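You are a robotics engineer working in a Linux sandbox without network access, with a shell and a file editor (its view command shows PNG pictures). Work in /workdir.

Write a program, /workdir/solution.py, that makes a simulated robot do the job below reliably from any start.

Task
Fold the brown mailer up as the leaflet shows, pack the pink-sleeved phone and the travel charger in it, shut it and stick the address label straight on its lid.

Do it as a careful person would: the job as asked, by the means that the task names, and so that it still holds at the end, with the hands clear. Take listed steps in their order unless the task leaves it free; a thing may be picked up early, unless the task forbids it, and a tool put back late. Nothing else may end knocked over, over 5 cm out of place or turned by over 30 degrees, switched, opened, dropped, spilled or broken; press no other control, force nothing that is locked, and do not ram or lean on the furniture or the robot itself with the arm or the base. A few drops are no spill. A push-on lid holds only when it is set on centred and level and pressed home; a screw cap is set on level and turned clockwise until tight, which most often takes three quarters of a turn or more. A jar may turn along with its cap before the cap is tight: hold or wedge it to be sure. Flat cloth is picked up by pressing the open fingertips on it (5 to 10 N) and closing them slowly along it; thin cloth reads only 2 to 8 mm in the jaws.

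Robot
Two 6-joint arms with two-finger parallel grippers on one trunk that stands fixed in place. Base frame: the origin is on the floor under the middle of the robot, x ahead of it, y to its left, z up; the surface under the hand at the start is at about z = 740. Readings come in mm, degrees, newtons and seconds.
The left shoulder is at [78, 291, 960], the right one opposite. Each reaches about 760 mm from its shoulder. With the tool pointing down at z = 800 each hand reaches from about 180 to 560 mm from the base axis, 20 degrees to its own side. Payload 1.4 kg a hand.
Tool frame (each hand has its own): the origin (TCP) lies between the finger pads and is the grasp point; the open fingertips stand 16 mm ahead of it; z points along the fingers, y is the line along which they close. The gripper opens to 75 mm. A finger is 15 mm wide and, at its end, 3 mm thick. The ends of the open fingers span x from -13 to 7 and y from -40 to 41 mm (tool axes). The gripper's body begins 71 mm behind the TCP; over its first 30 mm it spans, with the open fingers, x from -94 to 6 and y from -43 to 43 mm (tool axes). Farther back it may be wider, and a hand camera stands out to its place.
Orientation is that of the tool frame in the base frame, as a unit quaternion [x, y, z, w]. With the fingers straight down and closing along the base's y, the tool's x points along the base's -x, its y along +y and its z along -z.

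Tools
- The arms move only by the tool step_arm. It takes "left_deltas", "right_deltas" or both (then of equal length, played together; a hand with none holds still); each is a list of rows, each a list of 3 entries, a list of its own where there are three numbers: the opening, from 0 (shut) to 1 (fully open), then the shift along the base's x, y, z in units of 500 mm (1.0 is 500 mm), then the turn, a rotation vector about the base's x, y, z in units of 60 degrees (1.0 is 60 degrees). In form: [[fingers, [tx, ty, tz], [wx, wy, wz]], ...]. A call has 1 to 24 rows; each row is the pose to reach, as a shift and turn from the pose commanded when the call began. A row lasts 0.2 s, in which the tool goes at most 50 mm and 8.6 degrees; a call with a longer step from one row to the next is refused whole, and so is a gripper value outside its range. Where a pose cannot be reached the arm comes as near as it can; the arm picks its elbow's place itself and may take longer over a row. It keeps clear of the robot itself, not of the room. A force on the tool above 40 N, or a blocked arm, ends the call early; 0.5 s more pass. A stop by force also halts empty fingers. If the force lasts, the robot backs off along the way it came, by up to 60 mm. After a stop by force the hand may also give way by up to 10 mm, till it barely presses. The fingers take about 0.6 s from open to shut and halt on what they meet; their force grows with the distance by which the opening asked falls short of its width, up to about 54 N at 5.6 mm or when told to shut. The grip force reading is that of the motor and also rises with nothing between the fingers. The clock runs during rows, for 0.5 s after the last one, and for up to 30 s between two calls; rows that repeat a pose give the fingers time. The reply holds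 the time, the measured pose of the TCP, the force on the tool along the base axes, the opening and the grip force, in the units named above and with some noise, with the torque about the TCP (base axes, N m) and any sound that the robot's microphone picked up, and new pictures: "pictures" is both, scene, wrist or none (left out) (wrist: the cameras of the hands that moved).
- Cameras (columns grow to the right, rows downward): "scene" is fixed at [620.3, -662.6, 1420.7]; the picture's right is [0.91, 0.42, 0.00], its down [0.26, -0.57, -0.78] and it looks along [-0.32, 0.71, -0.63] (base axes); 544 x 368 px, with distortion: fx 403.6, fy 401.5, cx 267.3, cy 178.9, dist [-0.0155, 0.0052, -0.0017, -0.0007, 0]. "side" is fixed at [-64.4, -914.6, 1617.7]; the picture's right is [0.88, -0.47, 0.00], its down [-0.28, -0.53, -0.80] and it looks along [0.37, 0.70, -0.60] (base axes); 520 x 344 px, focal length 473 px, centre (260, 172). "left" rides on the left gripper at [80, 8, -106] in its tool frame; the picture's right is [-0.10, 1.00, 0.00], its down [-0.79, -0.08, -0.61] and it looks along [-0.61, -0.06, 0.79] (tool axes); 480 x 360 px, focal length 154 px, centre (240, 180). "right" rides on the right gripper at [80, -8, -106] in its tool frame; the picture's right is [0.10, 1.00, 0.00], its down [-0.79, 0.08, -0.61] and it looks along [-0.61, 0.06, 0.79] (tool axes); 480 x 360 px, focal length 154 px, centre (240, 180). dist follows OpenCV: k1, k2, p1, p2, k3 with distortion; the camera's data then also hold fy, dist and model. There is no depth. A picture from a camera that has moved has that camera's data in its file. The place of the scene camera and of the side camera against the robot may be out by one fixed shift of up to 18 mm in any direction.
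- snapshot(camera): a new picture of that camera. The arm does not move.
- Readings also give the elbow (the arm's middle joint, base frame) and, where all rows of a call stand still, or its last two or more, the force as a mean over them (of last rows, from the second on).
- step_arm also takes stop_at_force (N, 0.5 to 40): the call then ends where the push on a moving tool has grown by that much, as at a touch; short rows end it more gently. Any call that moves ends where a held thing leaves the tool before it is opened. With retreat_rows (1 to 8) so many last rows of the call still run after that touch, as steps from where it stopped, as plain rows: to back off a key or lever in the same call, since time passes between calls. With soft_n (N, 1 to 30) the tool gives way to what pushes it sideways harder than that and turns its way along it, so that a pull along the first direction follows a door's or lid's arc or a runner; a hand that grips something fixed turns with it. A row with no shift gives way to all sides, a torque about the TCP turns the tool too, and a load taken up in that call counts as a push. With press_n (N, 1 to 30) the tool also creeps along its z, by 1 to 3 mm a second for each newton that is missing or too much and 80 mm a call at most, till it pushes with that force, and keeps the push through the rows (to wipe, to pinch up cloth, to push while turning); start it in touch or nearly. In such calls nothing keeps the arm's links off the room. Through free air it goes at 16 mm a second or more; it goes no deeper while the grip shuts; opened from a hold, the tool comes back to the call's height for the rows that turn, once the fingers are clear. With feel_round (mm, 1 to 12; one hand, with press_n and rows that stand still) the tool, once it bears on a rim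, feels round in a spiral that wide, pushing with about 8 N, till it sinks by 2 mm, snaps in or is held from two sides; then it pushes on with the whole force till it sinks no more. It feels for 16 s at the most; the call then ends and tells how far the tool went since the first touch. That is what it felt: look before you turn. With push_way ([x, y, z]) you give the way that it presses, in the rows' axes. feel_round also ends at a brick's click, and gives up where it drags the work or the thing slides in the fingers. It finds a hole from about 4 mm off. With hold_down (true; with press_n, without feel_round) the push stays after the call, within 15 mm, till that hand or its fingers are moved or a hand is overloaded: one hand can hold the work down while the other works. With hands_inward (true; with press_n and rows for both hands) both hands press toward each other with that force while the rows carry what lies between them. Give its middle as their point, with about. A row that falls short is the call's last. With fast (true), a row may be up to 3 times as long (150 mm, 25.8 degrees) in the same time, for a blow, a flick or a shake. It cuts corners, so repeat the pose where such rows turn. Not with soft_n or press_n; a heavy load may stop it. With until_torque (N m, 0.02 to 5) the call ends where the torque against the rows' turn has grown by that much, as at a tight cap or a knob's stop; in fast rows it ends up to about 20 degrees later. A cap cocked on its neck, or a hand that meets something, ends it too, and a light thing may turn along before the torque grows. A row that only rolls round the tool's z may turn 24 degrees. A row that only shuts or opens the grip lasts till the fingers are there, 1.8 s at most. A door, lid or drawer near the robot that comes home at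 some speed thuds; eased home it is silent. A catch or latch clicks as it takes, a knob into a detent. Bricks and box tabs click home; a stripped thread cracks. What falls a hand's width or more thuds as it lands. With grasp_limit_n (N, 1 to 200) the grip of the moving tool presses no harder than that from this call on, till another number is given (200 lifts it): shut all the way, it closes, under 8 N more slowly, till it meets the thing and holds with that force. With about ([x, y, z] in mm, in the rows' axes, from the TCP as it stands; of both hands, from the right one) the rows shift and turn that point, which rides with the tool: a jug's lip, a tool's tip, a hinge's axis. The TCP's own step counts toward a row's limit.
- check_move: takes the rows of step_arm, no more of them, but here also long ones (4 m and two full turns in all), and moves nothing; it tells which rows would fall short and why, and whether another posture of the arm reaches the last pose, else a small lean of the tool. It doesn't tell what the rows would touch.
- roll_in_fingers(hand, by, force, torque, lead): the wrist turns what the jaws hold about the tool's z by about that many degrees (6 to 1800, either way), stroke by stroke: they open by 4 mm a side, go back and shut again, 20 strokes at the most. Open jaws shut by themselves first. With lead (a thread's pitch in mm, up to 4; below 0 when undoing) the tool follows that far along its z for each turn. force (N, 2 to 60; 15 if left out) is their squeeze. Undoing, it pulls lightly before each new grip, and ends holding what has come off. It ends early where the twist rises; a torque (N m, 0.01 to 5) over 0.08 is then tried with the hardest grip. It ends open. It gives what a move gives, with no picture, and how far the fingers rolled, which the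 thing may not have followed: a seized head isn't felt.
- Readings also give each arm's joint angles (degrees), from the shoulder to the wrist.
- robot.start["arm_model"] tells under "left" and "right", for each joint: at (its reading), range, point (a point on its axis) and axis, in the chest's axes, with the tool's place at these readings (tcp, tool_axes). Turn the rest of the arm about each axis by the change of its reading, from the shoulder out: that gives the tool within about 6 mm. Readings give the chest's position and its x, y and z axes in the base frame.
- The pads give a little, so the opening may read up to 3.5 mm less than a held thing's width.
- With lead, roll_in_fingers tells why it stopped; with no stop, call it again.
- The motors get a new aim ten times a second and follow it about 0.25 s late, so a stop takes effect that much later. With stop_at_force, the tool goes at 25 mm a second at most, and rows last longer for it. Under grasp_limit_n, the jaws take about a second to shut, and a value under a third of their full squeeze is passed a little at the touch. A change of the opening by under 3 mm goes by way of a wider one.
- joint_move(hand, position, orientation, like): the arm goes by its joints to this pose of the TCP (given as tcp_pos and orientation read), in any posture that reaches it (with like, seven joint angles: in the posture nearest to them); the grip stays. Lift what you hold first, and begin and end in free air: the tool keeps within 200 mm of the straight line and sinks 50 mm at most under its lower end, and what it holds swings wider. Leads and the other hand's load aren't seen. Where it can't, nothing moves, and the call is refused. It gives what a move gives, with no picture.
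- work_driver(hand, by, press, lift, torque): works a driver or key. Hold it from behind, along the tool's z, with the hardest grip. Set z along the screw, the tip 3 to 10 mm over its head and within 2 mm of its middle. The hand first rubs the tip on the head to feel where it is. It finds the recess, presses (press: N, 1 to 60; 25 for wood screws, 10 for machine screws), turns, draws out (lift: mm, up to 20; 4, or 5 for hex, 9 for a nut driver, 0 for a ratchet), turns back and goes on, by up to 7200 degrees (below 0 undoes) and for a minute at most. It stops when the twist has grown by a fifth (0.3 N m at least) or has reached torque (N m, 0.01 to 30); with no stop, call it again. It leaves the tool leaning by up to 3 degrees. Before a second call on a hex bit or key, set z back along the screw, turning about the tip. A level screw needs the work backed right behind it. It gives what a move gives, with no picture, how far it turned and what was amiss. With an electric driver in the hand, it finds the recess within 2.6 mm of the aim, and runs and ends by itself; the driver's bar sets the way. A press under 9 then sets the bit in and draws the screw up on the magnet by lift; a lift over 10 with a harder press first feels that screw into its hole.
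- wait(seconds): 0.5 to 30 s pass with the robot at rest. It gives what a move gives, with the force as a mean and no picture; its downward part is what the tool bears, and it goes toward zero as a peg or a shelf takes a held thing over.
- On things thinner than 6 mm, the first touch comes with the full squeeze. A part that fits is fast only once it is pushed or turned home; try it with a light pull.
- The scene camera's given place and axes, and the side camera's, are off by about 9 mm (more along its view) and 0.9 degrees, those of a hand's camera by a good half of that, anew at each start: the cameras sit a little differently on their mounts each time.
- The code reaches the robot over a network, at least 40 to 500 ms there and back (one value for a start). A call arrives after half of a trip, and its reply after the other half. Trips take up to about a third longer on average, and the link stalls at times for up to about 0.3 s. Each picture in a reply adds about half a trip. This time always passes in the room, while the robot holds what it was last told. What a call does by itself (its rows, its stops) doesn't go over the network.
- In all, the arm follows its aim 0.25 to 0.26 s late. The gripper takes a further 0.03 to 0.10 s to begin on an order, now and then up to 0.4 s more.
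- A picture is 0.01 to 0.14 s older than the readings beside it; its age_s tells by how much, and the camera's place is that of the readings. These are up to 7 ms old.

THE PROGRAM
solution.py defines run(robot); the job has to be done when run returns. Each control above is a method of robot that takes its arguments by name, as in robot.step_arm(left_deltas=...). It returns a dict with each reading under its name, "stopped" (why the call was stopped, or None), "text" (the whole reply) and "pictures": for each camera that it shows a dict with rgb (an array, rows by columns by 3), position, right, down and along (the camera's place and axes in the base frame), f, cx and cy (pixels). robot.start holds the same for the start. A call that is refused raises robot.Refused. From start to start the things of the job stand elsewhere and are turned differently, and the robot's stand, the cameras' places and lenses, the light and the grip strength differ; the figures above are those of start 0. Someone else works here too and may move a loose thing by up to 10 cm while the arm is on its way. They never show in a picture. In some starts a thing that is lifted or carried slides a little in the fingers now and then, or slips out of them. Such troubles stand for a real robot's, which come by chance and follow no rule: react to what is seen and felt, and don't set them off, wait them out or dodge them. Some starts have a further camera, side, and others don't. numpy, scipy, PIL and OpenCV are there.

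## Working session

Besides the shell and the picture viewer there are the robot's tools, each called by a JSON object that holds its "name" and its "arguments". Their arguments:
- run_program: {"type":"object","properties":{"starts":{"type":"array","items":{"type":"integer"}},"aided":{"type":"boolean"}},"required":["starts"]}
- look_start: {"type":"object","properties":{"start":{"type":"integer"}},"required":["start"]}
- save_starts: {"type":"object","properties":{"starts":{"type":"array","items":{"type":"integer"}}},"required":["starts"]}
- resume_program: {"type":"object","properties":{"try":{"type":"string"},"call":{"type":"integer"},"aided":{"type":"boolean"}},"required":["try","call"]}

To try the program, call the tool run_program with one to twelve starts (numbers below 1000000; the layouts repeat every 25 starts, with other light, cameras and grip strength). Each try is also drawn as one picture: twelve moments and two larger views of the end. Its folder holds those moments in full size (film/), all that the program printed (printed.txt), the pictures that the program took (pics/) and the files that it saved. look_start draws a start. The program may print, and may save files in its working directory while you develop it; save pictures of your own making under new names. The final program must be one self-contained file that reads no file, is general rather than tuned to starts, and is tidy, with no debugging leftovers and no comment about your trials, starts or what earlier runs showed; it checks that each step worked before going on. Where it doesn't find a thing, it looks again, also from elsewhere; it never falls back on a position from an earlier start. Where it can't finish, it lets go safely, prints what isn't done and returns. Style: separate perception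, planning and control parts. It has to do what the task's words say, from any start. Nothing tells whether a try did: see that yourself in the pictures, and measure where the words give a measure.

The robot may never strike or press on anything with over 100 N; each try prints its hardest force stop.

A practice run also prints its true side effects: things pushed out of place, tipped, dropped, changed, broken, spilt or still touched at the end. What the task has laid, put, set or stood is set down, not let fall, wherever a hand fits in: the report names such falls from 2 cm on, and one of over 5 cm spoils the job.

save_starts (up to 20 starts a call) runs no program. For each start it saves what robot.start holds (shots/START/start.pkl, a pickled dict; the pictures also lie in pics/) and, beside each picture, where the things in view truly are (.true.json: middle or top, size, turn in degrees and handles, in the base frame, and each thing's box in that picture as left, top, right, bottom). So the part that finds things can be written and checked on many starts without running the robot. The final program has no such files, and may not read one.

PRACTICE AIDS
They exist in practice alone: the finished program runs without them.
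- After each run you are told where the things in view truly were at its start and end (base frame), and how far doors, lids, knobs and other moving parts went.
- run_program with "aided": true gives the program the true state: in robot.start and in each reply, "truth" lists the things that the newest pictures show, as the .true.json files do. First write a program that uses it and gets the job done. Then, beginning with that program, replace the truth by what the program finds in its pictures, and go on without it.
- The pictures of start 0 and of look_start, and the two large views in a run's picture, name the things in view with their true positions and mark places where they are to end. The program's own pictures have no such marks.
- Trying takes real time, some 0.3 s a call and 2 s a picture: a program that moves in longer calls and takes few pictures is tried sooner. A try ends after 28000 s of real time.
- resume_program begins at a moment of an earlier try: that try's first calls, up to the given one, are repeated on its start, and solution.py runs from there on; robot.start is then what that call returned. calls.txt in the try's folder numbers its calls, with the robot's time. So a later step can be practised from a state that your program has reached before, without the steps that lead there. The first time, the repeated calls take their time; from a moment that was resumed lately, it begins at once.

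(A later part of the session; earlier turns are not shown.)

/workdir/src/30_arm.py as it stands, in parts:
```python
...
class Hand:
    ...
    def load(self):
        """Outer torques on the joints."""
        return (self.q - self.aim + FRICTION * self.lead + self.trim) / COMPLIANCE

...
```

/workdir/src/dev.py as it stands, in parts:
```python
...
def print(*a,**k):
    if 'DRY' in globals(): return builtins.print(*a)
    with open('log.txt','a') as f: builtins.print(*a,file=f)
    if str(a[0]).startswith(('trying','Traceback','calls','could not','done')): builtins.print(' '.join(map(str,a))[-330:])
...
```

```bash
cd /workdir && cat t61.py t62.py; python3 t61.py 79; python3 t62.py 79; sed -n '/fold the side/,$p' runs/079_start24/log.txt | cut -c1-200 | head -50
```

```text
import sys,glob,pickle
for d in sorted(glob.glob(f'runs/{int(sys.argv[1]):03d}_start*')):
    if sys.argv[2:] and d.split('start')[1] not in sys.argv[2:]: continue
    L=pickle.load(open(d+'/log.pkl','rb'));T={};cnt=0;s=d[14:]
    for i,e in enumerate(L):
        for t in e['o'].get('truth') or []: T[t['name']]=t
        tag=L[i+1]['tag'] if i+1<len(L) and 'tips' in e else ''
        if tag in('up','over','level','near'):
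            if tag=='up': cnt+=1;sd='left' if cnt==1 else 'right';s+='\n  '+sd[0]
            if cnt>2 or len(s.split('\n')[-1])>130: continue
            g=lambda n:T.get('brown mailer '+n,{}).get('now',0)
            s+=' | %.0f %.0f %.0f f%.1f b%.1f e%.0f,%.0f'%tuple(map(g,(sd+' outer wall',sd+' wall top',sd+' inner wall','front wall','back wall',sd+' front ear',sd+' back ear')))
    print(s)
import sys,glob,re
for d in sorted(glob.glob(f'runs/{int(sys.argv[1]):03d}_start*')):
    s=d[14:]+':';sec=''
    for l in open(d+'/log.txt'):
        if l.startswith('=='): sec=l;s+='\n   ' if 'wall' in l and 'side' not in l else ''
        m=re.match(r'round (\d+)/(\d+) ff (\S+) lag (\S+)',l)
        if m and int(m[1])>132:
            a=re.search(r' (?:fw|bw)=(\d+)',l);s+=' %s/%s f%.0f l%s(%s)'%(m[1],m[2],float(m[3]),m[4],a[1] if a else '')
    print(s)
0
  l | 78 7 6 f84.3 b80.4 e89,89 | 91 19 13 f84.1 b80.3 e96,93 | 91 70 25 f84.0 b80.8 e96,95 | 91 76 80 f83.9 b82.2 e92,93
  r | 78 8 7 f83.4 b83.4 e87,89 | 91 20 13 f83.4 b83.4 e91,91 | 91 84 12 f83.4 b83.4 e92,92 | 90 88 70 f83.9 b83.4 e92,92
11
  l | 78 7 6 f89.0 b83.3 e90,90 | 90 20 13 f89.0 b83.3 e90,90 | 90 84 13 f89.0 b83.5 e90,90 | 90 97 58 f89.0 b85.7 e90,90
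  r | 79 7 6 f87.9 b85.4 e88,90 | 90 20 13 f87.9 b85.4 e90,90 | 90 86 12 f87.9 b85.4 e90,90 | 90 98 53 f87.9 b85.4 e90,90 | 90 46 113 f87.0 b85.8 e90,90
  r
13
  l | 79 7 6 f87.8 b84.0 e89,90 | 90 21 13 f87.8 b84.0 e90,90 | 90 87 12 f87.8 b84.0 e90,90 | 90 97 60 f87.8 b85.6 e90,90
  r | 78 8 7 f86.2 b85.1 e90,90 | 90 20 13 f86.2 b85.1 e90,90 | 90 84 12 f86.2 b85.1 e90,90 | 90 97 54 f86.2 b85.1 e90,90
16
  l | 78 7 6 f87.3 b83.2 e90,90 | 90 20 13 f87.3 b83.2 e90,90 | 90 85 14 f87.3 b83.5 e90,90 | 90 97 61 f87.3 b85.6 e90,90
  r | 78 8 7 f86.0 b85.2 e90,90 | 90 20 13 f86.0 b85.2 e90,90 | 90 85 11 f86.0 b85.2 e90,90 | 90 98 57 f86.0 b85.2 e90,90
2
  l | 78 7 6 f86.9 b82.8 e89,91 | 90 20 13 f86.9 b82.8 e90,91 | 90 81 14 f86.9 b83.2 e90,90 | 90 96 64 f86.8 b85.2 e90,90
  r | 78 8 7 f86.0 b85.2 e88,91 | 90 21 13 f86.0 b85.2 e90,91 | 90 85 12 f86.0 b85.2 e90,91 | 90 98 56 f86.0 b85.2 e90,90
20
  l | 78 7 6 f85.5 b84.9 e89,90 | 90 20 13 f85.5 b84.9 e90,90 | 90 85 11 f85.5 b84.9 e90,90 | 90 97 63 f85.7 b85.6 e90,90
  r | 79 7 6 f85.3 b85.1 e88,90 | 90 21 13 f85.3 b85.1 e90,90 | 90 86 12 f85.3 b85.1 e90,90 | 90 96 61 f85.4 b85.1 e91,91
21
  l | 78 7 6 f86.4 b86.3 e89,91 | 90 21 13 f86.4 b86.3 e90,91 | 90 85 12 f86.4 b86.3 e90,91 | 90 99 60 f86.4 b86.4 e90,92
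  r | 77 8 7 f86.1 b86.2 e89,91 | 90 20 13 f86.1 b86.2 e90,91 | 90 85 12 f86.1 b86.2 e90,91 | 90 98 60 f86.1 b86.2 e90,91
22
  l | 78 7 6 f84.9 b82.3 e88,90 | 91 20 13 f84.8 b82.3 e93,92 | 91 78 18 f84.8 b82.5 e94,93 | 90 95 61 f85.3 b85.3 e91,90
  r | 78 7 6 f84.8 b85.3 e90,90 | 90 21 13 f84.8 b85.3 e90,90 | 90 86 12 f84.8 b85.3 e90,90 | 90 95 63 f85.2 b85.3 e90,90
23
  l | 78 8 7 f86.2 b80.9 e88,90 | 90 21 13 f86.2 b80.9 e90,90 | 90 63 37 f86.2 b81.6 e90,90 | 90 76 85 f86.1 b83.3 e90,90 | 89 62 99 f85.3 b82.8 e89,89
24
  l | 79 7 6 f83.3 b81.0 e89,90 | 92 20 13 f83.0 b80.9 e102,99 | 92 76 18 f82.9 b80.9 e103,101 | 90 72 86 f82.7 b81.6 e91,93 | 89 62 100 f82.5 b82.6 e89,89
5
  l | 78 8 7 f86.7 b82.5 e88,90 | 90 21 13 f86.7 b82.5 e90,90 | 90 78 20 f86.7 b82.9 e90,90 | 90 94 64 f86.7 b84.9 e90,90
  r | 77 8 7 f86.4 b84.1 e89,90 | 90 19 13 f86.4 b84.1 e90,90 | 90 82 12 f86.4 b84.1 e90,90 | 90 90 72 f86.4 b84.1 e92,91
8
  l | 78 7 6 f87.7 b83.9 e90,91 | 90 21 13 f87.7 b83.9 e90,91 | 90 86 12 f87.7 b83.9 e90,91 | 90 98 60 f87.7 b85.7 e90,90
  r | 78 8 7 f87.1 b85.6 e89,91 | 90 19 13 f87.1 b85.6 e90,91 | 90 83 12 f87.1 b85.6 e90,90 | 90 98 58 f87.1 b85.6 e90,93
0:
    138/137 f5 l-2(132) 145/150 f5 l3(139) 151/157 f6 l4(145) 153/158 f6 l3(148) 154/158 f7 l2() 155/158 f8 l1(150)
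    139/138 f6 l-1(137) 140/151 f6 l8(139) 142/152 f7 l7() 143/154 f9 l8(142) 146/155 f12 l6(144) 149/156 f14 l5(146) 149/156 f16 l5()
11:
    140/144 f8 l-0(139) 144/152 f9 l3(143) 147/156 f10 l4(147) 152/158 f13 l1(152) 158/158 f15 l-4(160)
    138/144 f4 l5(136) 139/150 f4 l8() 140/151 f6 l9(139) 142/152 f7 l8() 142/154 f9 l9(141) 146/154 f12 l7(145) 149/156 f14 l6(146)
13:
    139/140 f8 l-2(135) 145/151 f8 l2(141) 151/157 f9 l1(148) 154/158 f11 l0(151) 158/158 f12 l-3(155)
    140/144 f4 l3(136) 141/152 f4 l8() 141/153 f6 l9(139) 143/153 f7 l7() 146/155 f9 l7(142) 147/156 f11 l6(144) 152/156 f13 l3(146) 152/156 f15 l3() 152/156 f16 l3()
16:
    136/136 f6 l-2(132) 142/148 f6 l3(139) 148/154 f7 l4(145) 151/158 f8 l4(148) 154/158 f10 l2(151) 157/158 f11 l-1(155)
    141/144 f6 l3(138) 143/153 f6 l8(140) 144/155 f8 l9(141) 146/156 f10 l8(144) 148/156 f13 l7(146) 150/156 f15 l5() 150/156 f16 l5()
2:
    136/137 f6 l-2(133) 142/148 f6 l2(140) 148/154 f8 l2(146) 152/158 f9 l3(149) 156/158 f10 l-1(154)
    140/143 f6 l2(138) 143/152 f6 l7(140) 144/155 f8 l9() 146/156 f10 l8(143) 148/156 f12 l6(145) 151/156 f14 l4() 150/156 f16 l5(147)
20:
    135/135 f5 l-1(130) 143/147 f5 l2(138) 149/155 f6 l4(144) 152/158 f6 l4(148) 154/158 f8 l2(150) 156/158 f8 l-0(153)
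    140/143 f6 l2(138) 142/152 f6 l8() 143/154 f8 l8(141) 144/155 f10 l8(143) 149/156 f12 l6(146) 149/156 f15 l6() 150/156 f16 l5()
21:
    142/143 f7 l-1(136) 149/154 f7 l2(143) 152/158 f8 l2(147) 154/158 f10 l1(149) 156/158 f10 l-1(151)
    133/128 f4 l-4(131) 140/145 f4 l3(136) 141/152 f4 l8() 142/153 f5 l8(139) 144/154 f7 l7() 145/156 f8 l8(142) 147/156 f11 l6(144) 151/156 f13 l4(146) 152/156 f15 l3() 152/156 f16 l3()
22:
    136/136 f6 l-2(132) 145/148 f6 l1(140) 151/157 f7 l3(146) 153/158 f8 l2(149) 156/158 f9 l0(152)
    139/137 f4 l-2(136) 141/151 f4 l7(138) 143/153 f5 l7() 144/155 f7 l8(140) 146/156 f8 l8() 147/156 f10 l6(144) 151/156 f13 l4(145) 152/156 f14 l3() 152/156 f16 l3() 152/156 f16 l3()
23:
    135/133 f7 l-4(129) 144/147 f7 l1(139) 149/156 f7 l4(144) 152/158 f8 l2(148) 154/158 f10 l1(150) 156/158 f11 l-1(152)
    136/130 f5 l-5(134) 139/148 f4 l6(136) 140/151 f6 l8() 142/152 f7 l7(139) 143/154 f9 l7(141) 145/155 f11 l7(143) 150/156 f14 l4(146) 150/156 f16 l5()
24:
    135/136 f6 l-1(130) 143/147 f7 l1(138) 150/155 f7 l2(145) 152/158 f8 l3(148) 155/158 f9 l0(150)
    139/138 f4 l-1(136) 141/151 f4 l7(137) 143/153 f5 l7() 144/155 f6 l8(140) 146/156 f8 l7(141) 147/156 f10 l6(143) 149/156 f13 l5(145) 152/156 f15 l3(147) 152/156 f16 l3()
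5:
    141/141 f8 l-4(135) 146/153 f8 l2(140) 151/158 f9 l2(145) 153/158 f11 l1(148) 154/158 f12 l0() 157/158 f13 l-2(152)
    135/128 f4 l-6(134) 138/147 f4 l7(136) 139/150 f4 l8() 140/151 f5 l8(138) 141/152 f7 l8() 143/153 f9 l7(141) 146/155 f11 l6(144) 150/156 f14 l4(146) 150/156 f16 l4() 151/156 f16 l4()
8:
    142/144 f7 l-1(138) 148/154 f7 l2(145) 153/158 f8 l1(149) 159/158 f10 l-3(156)
    139/144 f4 l3(136) 141/151 f4 l7() 143/153 f5 l8(139) 144/155 f7 l8() 146/156 f8 l7(143) 148/156 f10 l6(144) 150/156 f13 l5(146) 152/156 f15 l3() 152/156 f16 l4()
== fold the side walls t=625
pinch r[46. -59.2 46.9] e[1. -1.1 -0.7] F[0. -0. 0.3] g3 | 398,0,742 -89 t1 fw=90 bw=83 lid=1
carried r[46.6 -58.3 46.9] e[1.6 -0.2 -0.6] F[-0.1 0.1 0. ] g3 | 402,10,742 -89 t1 bw=81
FIT#269 [400.1 0.6 -90.6] in557 sh0.93 fo0.73 d[-1.9 -9.4 -0.6] fw=78(83)
edge l[-197.9 -8.1 5.1] e[-0.6 -4.4 2.6] F[4.6 1.1 -4.8] g44 | 402,10,741 -90 t0 fw=83 lbe=90
lifted l[-155.5 -9.9 86.6] e[6.3 -5.7 -3.3] F[2.3 0. -0. ] g44 | liw=12 lwt=12 low=37
up l[-144.5 -6.7 87. ] e[2.3 -1.2 0.8] F[1. 0.3 -0.4] g75 | 402,9,741 -90 t0 liw=6 lwt=7 low=79
over l[-106.9 -16.5 83.8] e[-2.6 -0.2 -2.2] F[2.2 0.3 -1.6] g75 | liw=13 lwt=20 lfe=102 low=92 lbe=99
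level l[-77.9 -14.5 40.9] e[1.1 1.9 2.1] F[0.7 0.3 -2.7] g75 | liw=18 lwt=76 lbe=101
near l[-86.6 -16.5 23.1] e[2.5 8.7 5.2] F[0.7 -0.5 -1.7] g26 | liw=86 lwt=72 lfe=91 lbe=93
  #289 step_arm stopped in row 2 (left hand): the held thing left the tool; the commanded pose is now the measured one
squeezed l[-96.3 -15.8 23.1] e[-1.5 2.2 -0.9] F[0. -0.7 1.4] g9 | 402,10,742 -89 t0 liw=112 lwt=68 lbe=90 TAB u91.80 z3.16
eased l[-95.7 -15.8 22.3] e[-0.9 2.2 17.3] F[ 1. 2.5 -25.5] g9 | 402,10,741 -89 t0  TAB u91.88 z3.10
open l[-94.3 -12.3 16.8] e[0.5 5.7 11.8] F[0.6 1.1 -5.7] g14 | liw=107 low=90 TAB u86.47 z3.50
squeezed l[-96.7 -13.4 24.4] e[-1.9 4.6 0.4] F[0.3 -0.4 0.6] g9 | 403,10,742 -90 t0 liw=112 TAB u91.90 z3.15
eased l[-96. -14.3 23. ] e[-1.2 3.7 18. ] F[ 1.1 2.5 -25.5] g9 | 403,10,741 -90 t0  TAB u91.87 z3.08
open l[-94.7 -9.8 17.4] e[0.1 8.2 12.4] F[0.5 0.7 -5.2] g14 | liw=107 TAB u86.29 z3.59
squeezed l[-96.3 -12.8 24.5] e[-1.5 5.2 0.5] F[0.1 -0.7 1. ] g9 | 403,10,742 -89 t0 liw=113 TAB u91.91 z3.18
eased l[-95.6 -13.2 23.4] e[-0.8 4.8 18.4] F[ 1.1 2.5 -25.5] g9 | 403,10,741 -89 t0  TAB u91.79 z3.12
open l[-94.3 -10.4 14.9] e[0.5 7.6 9.9] F[0.5 0.5 -4.3] g14 | liw=108 TAB u86.69 z3.53
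squeezed l[-96.1 -14.1 25.2] e[-1.3 3.9 1.2] F[0.1 -0.6 0.5] g8 | 402,10,742 -89 t0 liw=114 TAB u91.86 z3.30
eased l[-95.4 -11.9 10.6] e[-0.6 6.1 5.6] F[ 0.3 -0. -17.5] g9 | 402,10,741 -89 t0 liw=110 lwt=70 TAB u91.91 z2.89
open l[-93.9 -13.3 9.7] e[0.9 4.7 4.7] F[-0.1 -0.1 -1.2] g14 | liw=108 lwt=67 TAB u86.81 z3.56
FIT#309 [400.2 0.9 -90.3] in530 sh0.92 fo0.73 d[ -1.8 -10.1 -1.3] low=55(52) lwt=46(42) liw=64(68)
again l[-77.6 -23.9 56.6] e[-0.4 -1.2 1.4] F[3.8 1. -2. ] g52 | 402,11,741 -89 t0 liw=68 lwt=41
astride l[-74.6 -19.6 42.1] e[2.8 1.8 1.2] F[0.9 -0.4 0.6] g57 | lfe=89 low=88
near l[-88.8 -22.3 17.7] e[0.3 2.9 -0.2] F[0.4 -0.7 0.9] g26 | liw=100 lwt=62
squeezed l[-96.1 -22.4 19.7] e[-1.3 -4.4 -4.3] F[-0.3 -0.2 2.2] g8 | 403,11,742 -89 t0 liw=114 lwt=66 low=90 TAB u91.88 z3.34
eased l[-95.8 -22.6 19.8] e[-1. -4.6 14.8] F[ 0.7 2.7 -25.3] g8 | 403,11,741 -89 t0  TAB u91.87 z3.32
open l[-95.5 -16.7 11.9] e[-0.7 1.3 6.9] F[0.5 0.9 -3.9] g12 | 403,10,741 -89 t0 liw=110 TAB u89.26 z3.32
squeezed l[-96.7 -15.9 24.5] e[-1.9 2.1 0.5] F[0.2 -0.4 0.4] g9 | 403,11,742 -89 t0 liw=114 TAB u91.88 z3.35
eased l[-95.9 -17.8 21.2] e[-1.1 0.2 16.2] F[ 1. 2.6 -25.6] g9 | 403,11,741 -89 t0  TAB u91.83 z3.23
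open l[-95. -14.5 18.1] e[-0.2 3.5 13.1] F[0.8 1.8 -7.1] g14 | liw=108 TAB u86.33 z3.68
squeezed l[-96.5 -14.9 21. ] e[-1.7 3.1 -3. ] F[-0. -1.2 2.6] g9 | 403,11,743 -89 t1 liw=113 TAB u91.94 z3.25
eased l[-95.4 -15.3 19.9] e[-0.6 2.7 14.9] F[ 0.9 2.1 -24.1] g9 | 402,11,741 -89 t0  TAB u91.91 z3.18
open l[-95.3 -13.4 18.6] e[-0.5 4.6 13.6] F[0.7 1.4 -6.8] g14 | liw=109 TAB u86.27 z3.76
squeezed l[-96.3 -14.1 22. ] e[-1.5 3.9 -2. ] F[0.1 -1. 1.9] g8 | 402,11,743 -89 t1 liw=114 TAB u91.88 z3.34
eased l[-94.6 -14.4 8.8] e[0.2 3.6 3.8] F[ 0.1 -0. -17. ] g9 | 402,11,741 -89 t0 liw=112 lwt=68 TAB u91.79 z3.14
open l[-94.2 -15.4 7.7] e[0.6 2.6 2.7] F[0. -0. -0.9] g14 | liw=110 lwt=66 TAB u86.98 z3.68
FIT#334 [399.6 1.5 -89.7] in519 sh0.92 fo0.73 d[-2.4 -9.5 -0.7] low=55(52) lwt=46(42) liw=64(68)
again l[-77.6 -24.1 55.6] e[-0.4 -1.4 0.4] F[3.6 0.9 -1.6] g52 | liw=68 lwt=41 lfe=93 lbe=92
astride l[-75.4 -19.8 41.1] e[1.9 1.5 0.2] F[0.8 -0.6 0.6] g58 | liw=70 lfe=89 low=87 lbe=90
near l[-90.4 -21.5 17.8] e[-1.3 3.7 -0.1] F[0.7 -0.5 0.8] g28 | liw=99 lwt=62 low=89
squeezed l[-97.4 -21.9 19.5] e[-2.6 -3.9 -4.5] F[-0.3 -0.1 2.6] g8 | 401,11,742 -89 t0 liw=114 lwt=66 low=90 TAB u91.87 z3.32
eased l[-95.8 -22.8 19.6] e[-1. -4.8 14.6] F[ 0.7 2.8 -25.4] g8 | 401,11,741 -89 t0  TAB u91.86 z3.30
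open l[-96. -13.3 12.3] e[-1.2 4.7 7.3] F[0.5 0.3 -3.3] g12 | 402,11,741 -89 t0 liw=110 TAB u88.56 z3.36
squeezed l[-96.4 -15.7 23.1] e[-1.6 2.3 -0.9] F[0.3 -0.4 0.7] g8 | 402,12,742 -89 t0 liw=114 TAB u91.89 z3.38
eased l[-94.7 -14.3 8.2] e[0.1 3.7 3.2] F[ 0.1 -0.1 -16.6] g9 | 402,12,741 -89 t0 liw=111 lwt=69 TAB u91.86 z3.04
open l[-93.9 -15. 6.6] e[0.9 3. 1.6] F[-0.2 -0.4 0. ] g14 | liw=109 lwt=66 TAB u86.95 z3.63
squeezed l[-96.8 -16.6 23.1] e[-2. 1.4 -0.9] F[0.3 -0.2 0.6] g9 | 402,12,742 -89 t0 liw=115 TAB u91.84 z3.47
```

```bash
cd /workdir && cat > t64.py <<'EOF'
import sys,glob,pickle,numpy as np
np.set_printoptions(precision=1,suppress=True,linewidth=200)
for d in sorted(glob.glob(f'runs/{int(sys.argv[1]):03d}_start*')):
    if sys.argv[2:] and d.split('start')[1] not in sys.argv[2:]: continue
    L=pickle.load(open(d+'/log.pkl','rb'));T={};print(d)
    for i,e in enumerate(L[:-1]):
        for t in e['o'].get('truth') or []: T[t['name']]=t
        g=lambda n:T.get('brown mailer '+n,{}).get('now',0)
        if 'tips' in e and L[i+1]['tag'].startswith('round') and g('back wall')>125:
            print('  ',L[i+1]['tag'],' '.join('%s=%.1f'%(n[0],g(n[1])) for n in (('b','back wall'),('lid','lid'),('tuck','tuck flap'),('f','front wall'),('rbe','right back ear'),('lbe','left back ear'),('rw','right lid wing'),('lw','left lid wing'),('ro','right outer wall'),('lo','left outer wall'),('rfe','right front ear'))),T['brown mailer'].get('tilt'))
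EOF
python3 t64.py 79 0 23 20 21; grep -n "round" runs/079_start23/log.txt | tail -9 | cut -c1-200
```

```text
runs/079_start0
   round 139/138 ff 6.0 lag -1 b=137.0 lid=-3.6 tuck=0.1 f=83.8 rbe=-1.9 lbe=-2.8 rw=-4.5 lw=0.6 ro=0.0 lo=-0.2 rfe=-11.2 0
   round 140/151 ff 5.8 lag 8 b=138.6 lid=-3.6 tuck=0.1 f=83.8 rbe=-4.6 lbe=-5.0 rw=-4.5 lw=0.6 ro=0.0 lo=-0.2 rfe=-11.2 0
   round 142/152 ff 7.4 lag 7 b=140.1 lid=-3.6 tuck=0.1 f=83.8 rbe=-6.9 lbe=-6.9 rw=-4.5 lw=0.6 ro=0.0 lo=-0.2 rfe=-11.2 0
   round 143/154 ff 9.3 lag 8 b=141.7 lid=-3.6 tuck=0.1 f=83.8 rbe=-10.4 lbe=-10.0 rw=-4.5 lw=0.6 ro=0.0 lo=-0.2 rfe=-11.2 0
   round 146/155 ff 11.8 lag 6 b=144.0 lid=-3.6 tuck=0.1 f=83.8 rbe=-16.4 lbe=-15.3 rw=-4.5 lw=0.6 ro=0.0 lo=-0.2 rfe=-11.2 0
   round 149/156 ff 14.5 lag 5 b=146.3 lid=-3.6 tuck=0.1 f=83.8 rbe=-23.0 lbe=-22.0 rw=-4.5 lw=0.6 ro=0.0 lo=-0.2 rfe=-11.2 0
   round 149/156 ff 16.0 lag 5 b=146.4 lid=-3.6 tuck=0.1 f=83.8 rbe=-23.3 lbe=-23.4 rw=-4.5 lw=0.6 ro=0.0 lo=-0.2 rfe=-11.2 0
runs/079_start20
   round 131/111 ff 7.1 lag -16 b=129.0 lid=-3.7 tuck=-0.0 f=85.1 rbe=0.7 lbe=-0.4 rw=-5.4 lw=0.6 ro=-0.1 lo=-0.2 rfe=-19.3 0
   round 140/143 ff 5.7 lag 2 b=138.0 lid=-3.7 tuck=-0.0 f=85.1 rbe=-2.9 lbe=-3.8 rw=-5.4 lw=0.6 ro=0.0 lo=-0.2 rfe=-19.3 0
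   round 142/152 ff 6.1 lag 8 b=139.5 lid=-3.7 tuck=-0.0 f=85.1 rbe=-6.1 lbe=-6.3 rw=-5.4 lw=0.6 ro=0.0 lo=-0.2 rfe=-19.3 0
   round 143/154 ff 7.7 lag 8 b=141.4 lid=-3.7 tuck=-0.0 f=85.1 rbe=-9.5 lbe=-9.1 rw=-5.4 lw=0.6 ro=0.0 lo=-0.2 rfe=-19.3 0
   round 144/155 ff 9.8 lag 8 b=143.3 lid=-3.7 tuck=-0.0 f=85.1 rbe=-14.4 lbe=-13.3 rw=-5.4 lw=0.6 ro=0.0 lo=-0.2 rfe=-19.3 0
   round 149/156 ff 12.5 lag 6 b=145.5 lid=-3.7 tuck=-0.0 f=85.1 rbe=-20.2 lbe=-18.8 rw=-5.4 lw=0.6 ro=0.0 lo=-0.2 rfe=-19.3 0
   round 149/156 ff 14.7 lag 6 b=146.5 lid=-3.7 tuck=-0.0 f=85.1 rbe=-24.0 lbe=-23.5 rw=-5.4 lw=0.6 ro=0.0 lo=-0.2 rfe=-19.3 0
   round 150/156 ff 16.0 lag 5 b=146.9 lid=-3.7 tuck=-0.0 f=85.1 rbe=-24.3 lbe=-24.7 rw=-5.4 lw=0.6 ro=0.0 lo=-0.2 rfe=-19.3 0
runs/079_start21
   round 133/128 ff 4.2 lag -4 b=130.8 lid=-0.9 tuck=-0.0 f=86.0 rbe=0.5 lbe=0.3 rw=-0.2 lw=0.6 ro=-0.1 lo=-0.2 rfe=-16.0 0
   round 140/145 ff 3.7 lag 3 b=136.3 lid=-0.9 tuck=-0.0 f=86.0 rbe=-1.3 lbe=-2.1 rw=-0.2 lw=0.6 ro=0.0 lo=-0.2 rfe=-16.0 0
   round 141/152 ff 4.2 lag 8 b=137.6 lid=-0.9 tuck=-0.0 f=86.0 rbe=-2.9 lbe=-3.5 rw=-0.2 lw=0.6 ro=0.0 lo=-0.2 rfe=-16.0 0
   round 142/153 ff 5.3 lag 8 b=138.9 lid=-0.9 tuck=-0.0 f=86.0 rbe=-4.9 lbe=-5.2 rw=-0.2 lw=0.6 ro=0.0 lo=-0.2 rfe=-16.0 0
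   round 144/154 ff 6.8 lag 7 b=140.2 lid=-0.9 tuck=-0.0 f=86.0 rbe=-7.6 lbe=-7.5 rw=-0.2 lw=0.6 ro=0.0 lo=-0.2 rfe=-16.0 0
   round 145/156 ff 8.5 lag 8 b=141.9 lid=-0.9 tuck=-0.0 f=86.0 rbe=-11.3 lbe=-10.4 rw=-0.2 lw=0.6 ro=0.0 lo=-0.2 rfe=-16.0 0
   round 147/156 ff 10.8 lag 6 b=143.8 lid=-0.9 tuck=-0.0 f=86.0 rbe=-16.6 lbe=-15.2 rw=-0.2 lw=0.6 ro=0.0 lo=-0.2 rfe=-16.0 0
   round 151/156 ff 13.2 lag 4 b=145.5 lid=-0.9 tuck=-0.0 f=86.0 rbe=-20.8 lbe=-19.3 rw=-0.2 lw=0.6 ro=0.0 lo=-0.2 rfe=-16.0 0
   round 152/156 ff 14.9 lag 3 b=146.4 lid=-0.9 tuck=-0.0 f=86.0 rbe=-23.8 lbe=-23.3 rw=-0.2 lw=0.6 ro=0.0 lo=-0.2 rfe=-16.0 0
   round 152/156 ff 16.0 lag 3 b=146.7 lid=-0.9 tuck=-0.0 f=86.0 rbe=-24.1 lbe=-24.2 rw=-0.2 lw=0.6 ro=0.0 lo=-0.2 rfe=-16.0 0
runs/079_start23
   round 136/130 ff 5.3 lag -5 b=133.6 lid=-3.0 tuck=-0.0 f=85.7 rbe=0.1 lbe=0.1 rw=-1.8 lw=0.6 ro=-0.0 lo=-0.2 rfe=-17.4 0
   round 139/148 ff 4.5 lag 6 b=136.2 lid=-3.0 tuck=-0.0 f=85.7 rbe=-1.3 lbe=-2.1 rw=-1.8 lw=0.6 ro=0.0 lo=-0.2 rfe=-17.4 0
   round 140/151 ff 5.5 lag 8 b=137.7 lid=-3.0 tuck=-0.0 f=85.7 rbe=-3.0 lbe=-3.6 rw=-1.8 lw=0.6 ro=0.0 lo=-0.2 rfe=-17.4 0
   round 142/152 ff 7.0 lag 7 b=139.0 lid=-3.0 tuck=-0.0 f=85.7 rbe=-5.0 lbe=-5.4 rw=-1.8 lw=0.6 ro=0.0 lo=-0.2 rfe=-17.4 0
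   round 143/154 ff 8.8 lag 7 b=140.7 lid=-3.0 tuck=-0.0 f=85.7 rbe=-8.1 lbe=-8.0 rw=-1.8 lw=0.6 ro=0.0 lo=-0.2 rfe=-17.4 0
   round 145/155 ff 11.2 lag 7 b=142.8 lid=-3.0 tuck=-0.0 f=85.7 rbe=-13.7 lbe=-12.7 rw=-1.8 lw=0.6 ro=0.0 lo=-0.2 rfe=-17.4 0
   round 150/156 ff 14.0 lag 4 b=145.7 lid=-3.0 tuck=-0.0 f=85.7 rbe=-21.1 lbe=-19.8 rw=-1.8 lw=0.6 ro=0.0 lo=-0.2 rfe=-17.4 0
   round 150/156 ff 16.0 lag 5 b=146.0 lid=-3.0 tuck=-0.0 f=85.7 rbe=-21.7 lbe=-22.2 rw=-1.8 lw=0.6 ro=0.0 lo=-0.2 rfe=-17.4 0
64:round 118/122 ff 4.8 lag 3 r[78.2 39.9 44.9] e[0.2 3.7 0.6] F[-0.6 -4.4 -2.9] g0 | 396,76,744 -100 t1 row=-6 rwt=4 bw=117
65:round 136/130 ff 5.3 lag -5 r[79.5 29.3 34.9] e[1.5 -1.2 -6.2] F[0.6 -3.9 -1.6] g0 | 396,76,742 -100 t0 row=-0 rwt=1 rbe=0 low=-0 bw=134
66:round 139/148 ff 4.5 lag 6 r[78.9 27.3 33. ] e[0.9 7.8 1.9] F[-1.9 -2.7 -4.1] g0 | 396,76,741 -100 t0 bw=136 lbe=-2
67:round 140/151 ff 5.5 lag 8 r[78.5 26.9 33.2] e[0.5 8.8 4.1] F[-1.2 -3.9 -6. ] g0 | rbe=-3
68:round 142/152 ff 7.0 lag 7 r[78.3 26.1 31.6] e[0.3 8.5 3.2] F[-0.7 -4.8 -7.4] g0 | rbe=-5 bw=139 lbe=-5
69:round 143/154 ff 8.8 lag 7 r[77.8 25.5 31. ] e[-0.2 8.8 3.9] F[-1. -5.1 -9.1] g0 | rbe=-8 bw=141 lbe=-8
70:round 145/155 ff 11.2 lag 7 r[77.8 24.1 30.4] e[-0.2 7.9 4. ] F[-1. -5.9 -11.6] g0 | rbe=-14 bw=143 lbe=-13
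71:round 150/156 ff 14.0 lag 4 r[78.7 20.9 28.2] e[0.7 5.1 2.5] F[-0.8 -6.8 -14.2] g0 | rbe=-21 bw=146 lbe=-20
72:round 150/156 ff 16.0 lag 5 r[78.4 20.8 28.6] e[0.4 5. 2.9] F[-0.5 -7.8 -16.3] g0 | lbe=-22
```

```bash
cd /workdir && python3 - <<'EOF'
import pickle
for s in (0,20,21,23,8,16,13,2,5):
  L=pickle.load(open(f'runs/079_start{s}/log.pkl','rb'))
  last=None
  for i,e in enumerate(L[:-1]):
    T={t['name']:t for t in e['o'].get('truth') or []}
    if 'tips' in e and L[i+1]['tag'].startswith('round') and T.get('brown mailer back wall',{}).get('now',0)>143: last=T
  print(s,{k[13:]:t.get('now') for k,t in last.items() if 'now' in t})
EOF
grep -n "^FIT" runs/079_start0/log.txt | sed -n 3,8p; ls runs/079_start0/film | head -20
```

```text
0 {'left wall top': 1.5, 'right back ear': -23.3, 'left outer wall': -0.2, 'left inner wall': -0.0, 'left back ear': -23.4, 'right outer wall': 0.0, 'right lid wing': -4.5, 'right wall top': 1.3, 'left lid wing': 0.6, 'left front ear': -17.2, 'back wall': 146.4}
20 {'left wall top': 1.6, 'right back ear': -24.3, 'left outer wall': -0.2, 'left inner wall': -0.0, 'left back ear': -24.7, 'right outer wall': 0.0, 'right lid wing': -5.4, 'right wall top': 1.3, 'left lid wing': 0.6, 'left front ear': -22.2, 'back wall': 146.9}
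21 {'left wall top': 1.6, 'right back ear': -24.1, 'left outer wall': -0.2, 'left inner wall': -0.0, 'left back ear': -24.2, 'right outer wall': 0.0, 'right lid wing': -0.2, 'right wall top': 1.3, 'left lid wing': 0.6, 'left front ear': -19.9, 'back wall': 146.7}
23 {'left wall top': 1.5, 'right back ear': -21.7, 'left outer wall': -0.2, 'left inner wall': -0.0, 'left back ear': -22.2, 'right outer wall': 0.0, 'right lid wing': -1.8, 'right wall top': 1.3, 'left lid wing': 0.6, 'left front ear': -21.8, 'back wall': 146.0}
8 {'left wall top': 1.5, 'right back ear': -24.5, 'left outer wall': -0.2, 'left inner wall': 0.0, 'left back ear': -24.7, 'right outer wall': 0.0, 'right lid wing': -0.2, 'right wall top': 1.3, 'left lid wing': 0.6, 'back wall': 146.8, 'left front ear': -30.6}
16 {'left wall top': 1.6, 'right back ear': -25.4, 'left outer wall': -0.2, 'left inner wall': -0.0, 'left back ear': -26.0, 'right outer wall': 0.0, 'right lid wing': -2.0, 'right wall top': 1.2, 'left lid wing': 0.8, 'back wall': 147.3, 'left front ear': -27.1}
13 {'left wall top': 1.6, 'right back ear': -24.5, 'left outer wall': -0.2, 'left inner wall': -0.0, 'left back ear': -24.6, 'right outer wall': 0.0, 'right lid wing': 0.8, 'right wall top': 1.3, 'left lid wing': 0.7, 'back wall': 146.7, 'left front ear': -27.8}
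2 {'left wall top': 1.5, 'right back ear': -23.8, 'left outer wall': -0.2, 'left inner wall': -0.0, 'left back ear': -24.1, 'right outer wall': 0.0, 'right lid wing': -5.0, 'right wall top': 1.2, 'left lid wing': 0.6, 'back wall': 146.6, 'left front ear': -26.3}
5 {'left wall top': 1.5, 'right back ear': -23.3, 'left outer wall': -0.2, 'left inner wall': -0.0, 'left back ear': -24.0, 'right outer wall': 0.0, 'right lid wing': -0.5, 'right wall top': 1.3, 'left lid wing': 0.7, 'left front ear': -22.7, 'back wall': 146.6}
33:FIT#109 [449.8 102.1 172.8] in466 sh0.96 fo0.70 d[ 2.8 0.1 -0.2]
40:FIT#125 [ 387.8 52.2 -134.8] in485 sh0.99 fo0.76 d[ 3.8 -0.8 0.2]
47:FIT#141 [408. 44.6 -78. ] in428 sh0.99 fo0.65 d[ 4. -1.4 0. ]
68:FIT#183 [412.2 44.2 -76.2] in437 sh0.91 fo0.61 d[ 5.2 -0.8 -0.2]
73:FIT#190 [392.4 43. -99.9] in500 sh0.93 fo0.71 d[ 4.4 -1. 0.1]
100:FIT#242 [ 391.7 44.5 -100.1] in500 sh0.92 fo0.73 d[ 4.7 0.5 -0.1] rlw=0(-4)
00_0s.png
01_38s.png
02_86s.png
03_135s.png
04_195s.png
05_274s.png
06_426s.png
07_601s.png
08_747s.png
09_879s.png
10_1087s.png
11_1236s.png
```

```bash
cd /workdir && sed -n '80,90p;112,218p' runs/079_start11/log.txt | cut -c1-190
```

```text
round 138/144 ff 3.8 lag 5 r[78.1 25.9 36.4] e[0.1 4.2 2.8] F[-0.5 -3. -4.3] g0 | 387,170,741 -100 t0 lbe=-2 bw=136
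round 139/150 ff 4.4 lag 8 r[78.1 25. 35.6] e[0.1 6.4 5.9] F[-1.2 -3.1 -5.5] g0 | rbe=-2
round 140/151 ff 5.6 lag 9 r[77.5 24.3 35.6] e[-0.5 6.3 6.5] F[-0.7 -3.7 -6.6] g0 | lbe=-5 bw=139 rbe=-4
round 142/152 ff 7.1 lag 8 r[77.4 23.3 34.6] e[-0.6 5.7 6.1] F[-0.6 -4.3 -7.9] g0 | lbe=-7 rbe=-7
round 142/154 ff 8.9 lag 9 r[77.1 22.8 34.3] e[-0.9 6.1 7.2] F[-0.6 -4.9 -9.9] g0 | lbe=-10 bw=141 rbe=-10
round 146/154 ff 11.5 lag 7 r[77. 20.6 32.5] e[-1. 3.9 5.5] F[-0.3 -5.7 -11.9] g0 | lbe=-18 bw=145 rbe=-20
round 149/156 ff 13.8 lag 6 r[77.7 18.4 30.9] e[-0.3 2.6 5.2] F[-0.6 -6.2 -14.5] g0 | lbe=-23 bw=146 rbe=-24
  #195 step_arm stopped in row 4 (right hand): the arm was blocked; the commanded pose is now the measured one
trying again: stopped in row 4 (right hand): the arm was blocked; the commanded pose is now the measured one
FIT#207 [ 358.5 165.2 -114.2] in489 sh0.90 fo0.70 d[ 1.5 0.2 -0.2] bw=85(85) lbe=0(-9)
CP 2 207
== fold the side walls t=618
pinch l[-47. -58.8 46.6] e[-2. -0.7 -1. ] F[0.3 -0.1 0.6] g2 | 387,115,742 -81 t0 lbe=90 lid=1
carried l[-44.7 -60.3 47.3] e[0.3 -2.1 -0.3] F[-0.2 0. 0.3] g2 | 394,164,743 -90 t1 
FIT#267 [396.2 165.7 -90.3] in541 sh0.95 fo0.75 d[ 2.2 1.7 -0.3] fw=84(89) rfe=80(87)
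edge l[-197.6 -3.2 4.1] e[-0.3 0.4 1.6] F[4.1 -0.1 -3.1] g44 | 394,164,741 -90 t0 bw=83
lifted l[-152.5 -5.7 88.6] e[9.3 -1.5 -1.3] F[2. -0.6 -0. ] g44 | liw=11 lwt=12 low=38
up l[-142.6 -9.8 85.9] e[4.2 -4.4 -0.4] F[0.7 0.4 -0. ] g73 | liw=6 lwt=7 low=78
over l[-106.6 -18.1 84.2] e[-2.3 -1.8 -1.9] F[1.8 -0.3 -0.5] g73 | liw=13 lwt=20 low=90
level l[-79.2 -17.5 38.3] e[-0.1 -1.1 -0.5] F[0.6 0.5 -2.2] g73 | lwt=84
near l[-87.7 -20.8 22.2] e[1.5 4.3 4.4] F[0.1 0.2 -2.4] g29 | liw=58 lwt=97 bw=86
squeezed l[-94.5 -19.2 24.4] e[0.3 -1.2 0.4] F[-0.3 0.3 -0.6] g9 | 395,164,742 -91 t0 liw=111 lwt=69 TAB u91.94 z3.00
eased l[-94.8 -20.8 21.1] e[0. -2.8 16.1] F[ 0.2 4.5 -32.1] g9 | 395,164,741 -91 t0  TAB u91.92 z2.94
open l[-94.4 -17.1 10.3] e[0.4 0.9 5.3] F[-0.1 1.1 -4.6] g14 |  TAB u90.50 z3.03
squeezed l[-94.2 -16.7 25.3] e[0.6 1.3 1.3] F[-0.1 0.1 -0.9] g9 | 395,164,742 -91 t0 liw=108 lwt=73 TAB u91.91 z2.62
eased l[-95.1 -18.1 22.4] e[-0.3 -0.1 17.4] F[ 0.3 4.6 -32.5] g9 | 395,164,741 -91 t0  TAB u91.90 z2.58
open l[-95.2 -14. 12.4] e[-0.4 4. 7.4] F[0. 1. -5.5] g14 | liw=105 TAB u90.75 z2.54
squeezed l[-94.7 -16.1 25.6] e[0.1 1.9 1.6] F[-0.1 0.4 -1.3] g8 | 395,164,742 -91 t0  TAB u91.87 z2.46
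eased l[-95.1 -18.2 22.4] e[-0.3 -0.2 17.4] F[ 0.3 4.7 -32.7] g8 | 395,164,741 -91 t0  TAB u91.86 z2.43
open l[-95.3 -14.8 6.6] e[-0.5 3.2 1.6] F[0.1 -0. -0.7] g14 | 396,164,741 -91 t0 lwt=74 TAB u90.73 z2.46
squeezed l[-94. -16.2 25. ] e[0.8 1.8 1. ] F[-0.1 0.2 -0.8] g9 | 396,164,742 -91 t0  TAB u91.93 z2.31
eased l[-95.2 -19.1 21.6] e[-0.4 -1.1 16.6] F[ 0.3 4.5 -32.2] g9 | 396,164,741 -91 t0  TAB u91.92 z2.28
open l[-95.1 -14.8 12. ] e[-0.3 3.2 7. ] F[0.1 1.3 -5.8] g14 |  TAB u90.70 z2.38
FIT#304 [397.8 163.9 -90.8] in554 sh0.94 fo0.79 d[ 1.8 -0.1 0.2] low=86(90) lwt=90(75) liw=90(104) rfe=80(87)
  #307 step_arm heard: click, click
p5 l[-96.3 -13.5 61.8] e[-0.1 -5.5 0.7] F[-0.2 0.7 -5.9] g0 | liw=99 lwt=81 TAB u90.67 z1.77
p18 l[-95.9 -12.3 61.8] e[0.3 -4.3 0.7] F[-0.2 0.5 -19.1] g0 | liw=95 lwt=86 TAB u91.93 z1.17
edge r[196.1 -6.4 4.1] e[-1.2 -2.8 1.6] F[-4.2 0.7 -3.4] g45 | 
lifted r[148.8 -3.8 92. ] e[-13. 0.5 2.1] F[-2. 0.1 -1.2] g45 | row=41 rwt=12 riw=11
up r[143.1 -7.4 87.6] e[-3.8 -2. 1.3] F[-0.6 0.2 0.6] g75 | row=79 rwt=7 riw=6
over r[106. -15.1 85.2] e[1.7 1.2 -0.8] F[-1.3 -0.5 -0.6] g75 | rfe=90 row=90 rwt=20 riw=13
level r[79. -15.5 38.2] e[-0.1 0.8 -0.6] F[0.5 -0.6 -0.7] g75 | rwt=86
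  #328 step_arm stopped in row 13 (right hand): the held thing left the tool; the commanded pose is now the measured one
near r[84. -20.1 27.7] e[-5.1 5.1 9.8] F[-0.6 -0.1 -2.8] g29 | 396,165,741 -91 t0 rwt=98 riw=53
squeezed r[92.1 -17.3 29.3] e[-2.7 0.7 5.3] F[0.3 0.2 -1. ] g9 | 398,166,742 -90 t0 fw=86 rwt=70 riw=110 TAB u91.92 z2.95
eased r[90.8 -18. 30.3] e[-4. -0. 25.3] F[-1.3 2.1 -23.6] g8 | 398,166,741 -90 t0  TAB u91.93 z2.96
open r[93.6 -16.9 11.8] e[-1.2 1.1 6.8] F[-0.2 0.2 -2. ] g15 |  TAB u90.50 z3.03
squeezed r[92.8 -16.8 23.1] e[-2. 1.2 -0.9] F[0.5 -0.4 0.7] g8 | 398,165,742 -90 t0  TAB u91.87 z2.79
eased r[91.8 -18.2 23.7] e[-3. -0.2 18.7] F[-0.9 1.5 -21.7] g8 | 398,165,741 -90 t0  TAB u91.87 z2.80
open r[91.7 -15.5 16.9] e[-3.1 2.5 11.9] F[-0.4 0.6 -3.5] g13 |  TAB u90.30 z3.04
squeezed r[92.8 -16.8 20.6] e[-2. 1.2 -3.4] F[0.5 -0.5 1.3] g9 | 398,165,742 -90 t0  TAB u91.91 z2.91
eased r[91.5 -17.8 23.5] e[-3.3 0.2 18.5] F[-0.8 1.4 -21.6] g9 | 398,165,741 -90 t0  TAB u91.91 z2.90
open r[91.6 -15.6 21.6] e[-3.2 2.4 16.6] F[-0.3 0.6 -4.6] g14 |  TAB u90.40 z3.04
squeezed r[93.6 -16.8 24.6] e[-1.2 1.2 0.6] F[0.2 -0.3 -0.1] g9 | 398,164,742 -90 t0  TAB u91.85 z3.03
eased r[91.8 -18.4 24.9] e[-3. -0.4 19.9] F[-1. 1.7 -22.3] g9 | 398,164,741 -90 t0  TAB u91.85 z3.01
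open r[91.7 -13.5 19.9] e[-3.1 4.5 14.9] F[-0.5 0.5 -4.2] g15 | 398,165,741 -90 t0 rwt=73 riw=99 TAB u83.50 z3.21
FIT#349 [400.1 166.3 -90.1] in534 sh0.91 fo0.76 d[ 2.1 2.3 -0.1] low=85(90) lwt=90(85) rfe=80(89) row=52(52) rwt=46(54) riw=64(64)
again r[78.7 -24.7 56.9] e[1.5 -2.1 1.7] F[-4. 0.9 -1.5] g52 | 398,164,741 -90 t0 rwt=54 riw=64
astride r[76.2 -19.1 41.8] e[-1.2 2.3 0.9] F[-1.6 -0.1 -0.8] g58 | 399,164,741 -90 t0 row=86
  #356 step_arm stopped in row 11 (right hand): the held thing left the tool; the commanded pose is now the measured one
near r[88.4 -24.4 21.6] e[-0.7 0.8 3.7] F[-1. 0.4 -1.5] g26 | 397,164,741 -91 t0 row=90 rwt=46 riw=113
squeezed r[95.5 -21.6 20.6] e[0.7 -3.6 -3.4] F[0.1 0.3 0.8] g8 | 398,165,742 -90 t0 rwt=57 riw=122 TAB u91.85 z4.24
eased r[94.9 -21.2 21.2] e[0.1 -3.2 16.2] F[-1. 1.8 -21.3] g8 | 398,165,741 -90 t0 rwt=59 riw=121 TAB u91.84 z4.06
open r[95.4 -15.8 18.5] e[0.6 2.2 13.5] F[-1.2 1.2 -4.5] g13 | rwt=56 riw=119 TAB u87.11 z4.61
squeezed r[95.8 -15.9 22.1] e[1. 2.1 -1.9] F[-0.2 -0.3 0.4] g8 | 399,165,742 -90 t0 rwt=58 riw=122 TAB u91.82 z4.20
eased r[94.4 -16.5 22.1] e[-0.4 1.5 17.1] F[-1.1 1.4 -21.1] g8 | 399,165,741 -90 t0  TAB u91.87 z4.11
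open r[93.1 -13.9 16.5] e[-1.7 4.1 11.5] F[-0.7 0.6 -3.4] g14 | riw=117 TAB u85.54 z4.77
squeezed r[95.1 -14.4 19.6] e[0.3 3.6 -4.4] F[0. -0.7 1.4] g8 | 399,165,742 -90 t1 riw=121 TAB u91.79 z4.14
eased r[93.7 -21.4 4.9] e[-1.1 -3.4 -0.1] F[ 0.3 0.5 -15.7] g9 | 398,165,741 -90 t0 rwt=60 riw=120 TAB u91.88 z3.96
open r[93.6 -18.5 7.4] e[-1.2 -0.5 2.4] F[-0.2 0.7 -0.7] g14 | 399,165,741 -90 t0 rwt=57 riw=118 TAB u87.43 z4.46
squeezed r[96. -17.8 21.1] e[1.2 0.2 -2.9] F[-0.3 0.2 0.5] g8 | 399,165,742 -90 t0 riw=122 TAB u91.84 z4.22
eased r[94.2 -18.7 21. ] e[-0.6 -0.7 16. ] F[-1.1 1.6 -21.1] g8 | 399,165,741 -90 t0  TAB u91.86 z4.09
open r[93.5 -16. 14.5] e[-1.3 2. 9.5] F[-0.8 0.9 -3.2] g14 | riw=117 TAB u86.45 z4.63
FIT#377 [400. 165.2 -90.4] in485 sh0.90 fo0.71 d[ 1. 1.2 -0.4] low=85(90) lwt=90(85) rfe=80(89) row=55(52) rwt=46(26) riw=64(71)
again r[88.2 -26.1 49.2] e[11. -3.5 -6. ] F[-4.6 0.4 -0.6] g64 | 399,164,741 -90 t0 row=70 rwt=-10 riw=109 rbe=89
astride r[81.7 -26.5 48.6] e[4.3 -5.1 7.7] F[-4.7 1.6 -5. ] g63 | row=78 rwt=-14 riw=111
near r[86.4 -26.7 36.2] e[-2.7 -1.5 18.3] F[-1.4 1.7 -6.3] g58 | 401,164,741 -91 t0 rwt=8 riw=114
trying again: the side wall does not stand between the fingers
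FIT#396 [394.6 179.4 -92.9] in410 sh0.88 fo0.62 d[0.6 0.4 0.1] low=82(90) lwt=90(85) rfe=80(88) rwt=46(8) riw=38(71)
pinch l[-43.8 -58.6 46.2] e[1.2 -0.5 -1.4] F[-0.3 -0.3 1.6] g2 | 392,179,742 -93 t0 fw=88 rfe=88 riw=71
carried l[-44.4 -58.8 47.6] e[0.6 -0.7 0. ] F[-0. 0.3 -0.5] g2 | 396,170,742 -90 t0 
FIT#403 [398.2 171. -90. ] in471 sh0.88 fo0.72 d[1.2 1. 0. ] low=83(90) lwt=90(85) rfe=80(88) rwt=46(8) riw=38(71)
again r[86.9 -26.7 51.2] e[9.7 -4.1 -3.9] F[-4.7 0.6 -0.8] g64 | 397,170,741 -90 t0 row=72 rwt=-18 riw=94
astride r[81.7 -25.9 55.8] e[4. -8.5 2.5] F[-4.4 2. -3.4] g70 | row=77 rwt=-10 riw=87
near r[74.3 -26.7 29.5] e[-14.8 -1.5 11.6] F[0.9 1.5 -2.4] g54 | 398,172,744 -89 t2 row=83 rwt=-2 riw=117 rbe=126
trying again: the side wall does not stand between the fingers
  #416 step_arm stopped in row 4 (right hand): the held thing left the tool; the commanded pose is now the measured one
FIT#423 [374.6 145.1 -95.8] in372 sh0.85 fo0.56 d[-0.4 1.1 0.2] fw=91(84) low=84(90) lwt=90(85) liw=90(94) rfe=80(84) rwt=46(3) riw=10(71)
could not fold the side walls: the card did not stay folded in 4 tries
FIT#435 [374.4 143.9 -96. ] in362 sh0.87 fo0.53 d[-0.6 -0.1 0. ] fw=89(84) low=83(90) lwt=90(85) liw=90(94) rfe=80(84) rwt=46(3) riw=10(71)
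p5 l[-96.5 -12. 61.2] e[-0.3 -4. 0.1] F[-0.1 0.4 -5.7] g0 | 375,144,741 -96 t0 bw=89 fw=84 lid=-1 riw=71 TAB u90.70 z1.25
p18 l[-95.8 -10.8 62. ] e[0.4 -2.8 0.9] F[-0.2 0.2 -19.9] g0 | 375,144,742 -96 t0  TAB u90.91 z1.21
p5 l[-96.4 -31.8 61.3] e[-0.2 -5.8 0.2] F[-0.2 0.7 -5.4] g0 | 375,144,741 -96 t0 rwt=3 TAB u90.60 z1.23
p18 l[-97. -30.6 61.7] e[-0.8 -4.6 0.6] F[-0.1 0.4 -18.5] g0 | 375,144,742 -96 t0  TAB u90.80 z1.19
p5 l[-94.7 -5.4 61.2] e[1.5 -5.4 0.1] F[-0.5 0.9 -6.4] g0 | 375,144,741 -96 t0  TAB u90.70 z1.20
p18 l[-95.7 -4.1 61.8] e[0.5 -4.1 0.7] F[-0.3 0.6 -19.5] g0 |  TAB u91.21 z1.11
pinch l[-45. -57.2 47.1] e[0. 0.9 -0.5] F[0.1 -0.5 0.9] g2 | 374,144,742 -96 t0 liw=93 fw=88
carried l[-44.2 -56.7 47.7] e[0.8 1.4 0.2] F[0. -0.1 -0. ] g2 | 398,167,743 -90 t1 rfe=85
FIT#461 [399.4 167. -90.7] in487 sh0.92 fo0.74 d[ 0.4 -0. -0.7] low=84(90) rfe=80(85) rwt=46(3) riw=10(71)
up r[138.4 -4.1 92.4] e[-8.5 1.4 6.2] F[0.1 -0.2 0.2] g73 | 399,167,741 -90 t0 row=50
over r[99.1 -18.3 86.1] e[-5.2 -2. 0.1] F[0.1 -0.1 0.1] g73 | 
level r[87.1 -19.3 73.1] e[8. -3. 34.3] F[-14.5 6.9 -18.5] g73 | rfe=93 row=45 rwt=85 riw=34 rbe=91
near r[100.1 -8.7 55.4] e[11. 16.4 37.6] F[-4. 0.6 -11.4] g28 | rfe=90 row=40 rwt=70 riw=52
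trying again: the side wall does not stand between the fingers
FIT#481 [396.8 169.7 -88.2] in506 sh0.94 fo0.73 d[ 1.8 0.7 -0.2] low=84(90) lwt=90(86) rfe=80(87) row=44(41) riw=64(65)
again r[77.2 -23.6 57.6] e[0. -1. 2.5] F[-3.3 0.5 -1. ] g52 | 395,169,741 -88 t0 row=90 rwt=48 riw=65
astride r[75.7 -19.2 41.6] e[-1.7 2.2 0.7] F[-1.2 -0.4 -0.4] g58 | row=85
  #488 step_arm stopped in row 11 (right hand): the held thing left the tool; the commanded pose is now the measured one
near r[88.2 -23.5 17.7] e[-0.9 1.7 -0.1] F[-0.5 -0.2 0. ] g26 | 393,168,741 -89 t0 row=89 rwt=43 riw=118 rbe=90
squeezed r[96.4 -20.1 19.7] e[1.6 -2.1 -4.3] F[0.4 -0.3 1.6] g8 | 394,168,742 -89 t0 rwt=57 riw=122 TAB u91.85 z4.24
eased r[95. -20.5 20.9] e[0.2 -2.5 15.9] F[-0.9 1.6 -21. ] g8 | 394,168,741 -88 t0 rwt=59 riw=121 TAB u91.85 z4.07
open r[93.6 -16.5 18.5] e[-1.2 1.5 13.5] F[-0.7 1. -4.2] g14 | rwt=55 TAB u86.85 z4.72
squeezed r[96.8 -13.5 18.6] e[2. 4.5 -5.4] F[0.1 -1.2 1.9] g8 | 394,168,742 -88 t0 rwt=57 TAB u91.84 z4.23
eased r[93.7 -15.3 19.5] e[-1.1 2.7 14.5] F[-0.8 0.9 -20.1] g8 | 395,168,741 -88 t0  TAB u91.76 z4.09
open r[93.2 -13.8 17.4] e[-1.6 4.2 12.4] F[-0.6 0.5 -3.6] g14 | riw=117 TAB u85.83 z4.68
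squeezed r[95.3 -14.5 22.1] e[0.5 3.5 -1.9] F[-0.1 -0.6 0.5] g8 | 394,168,742 -88 t0 riw=122 TAB u91.73 z4.22
  #497 step_arm stopped in row 16 (right hand): the force on the tool passed its limit at 40 N (the readings are from after the stop); the commanded pose is now the measured one
trying again: stopped in row 16 (right hand): the force on the tool passed its limit at 40 N (the readings are from after the stop); the commanded pose is now the measured one
```

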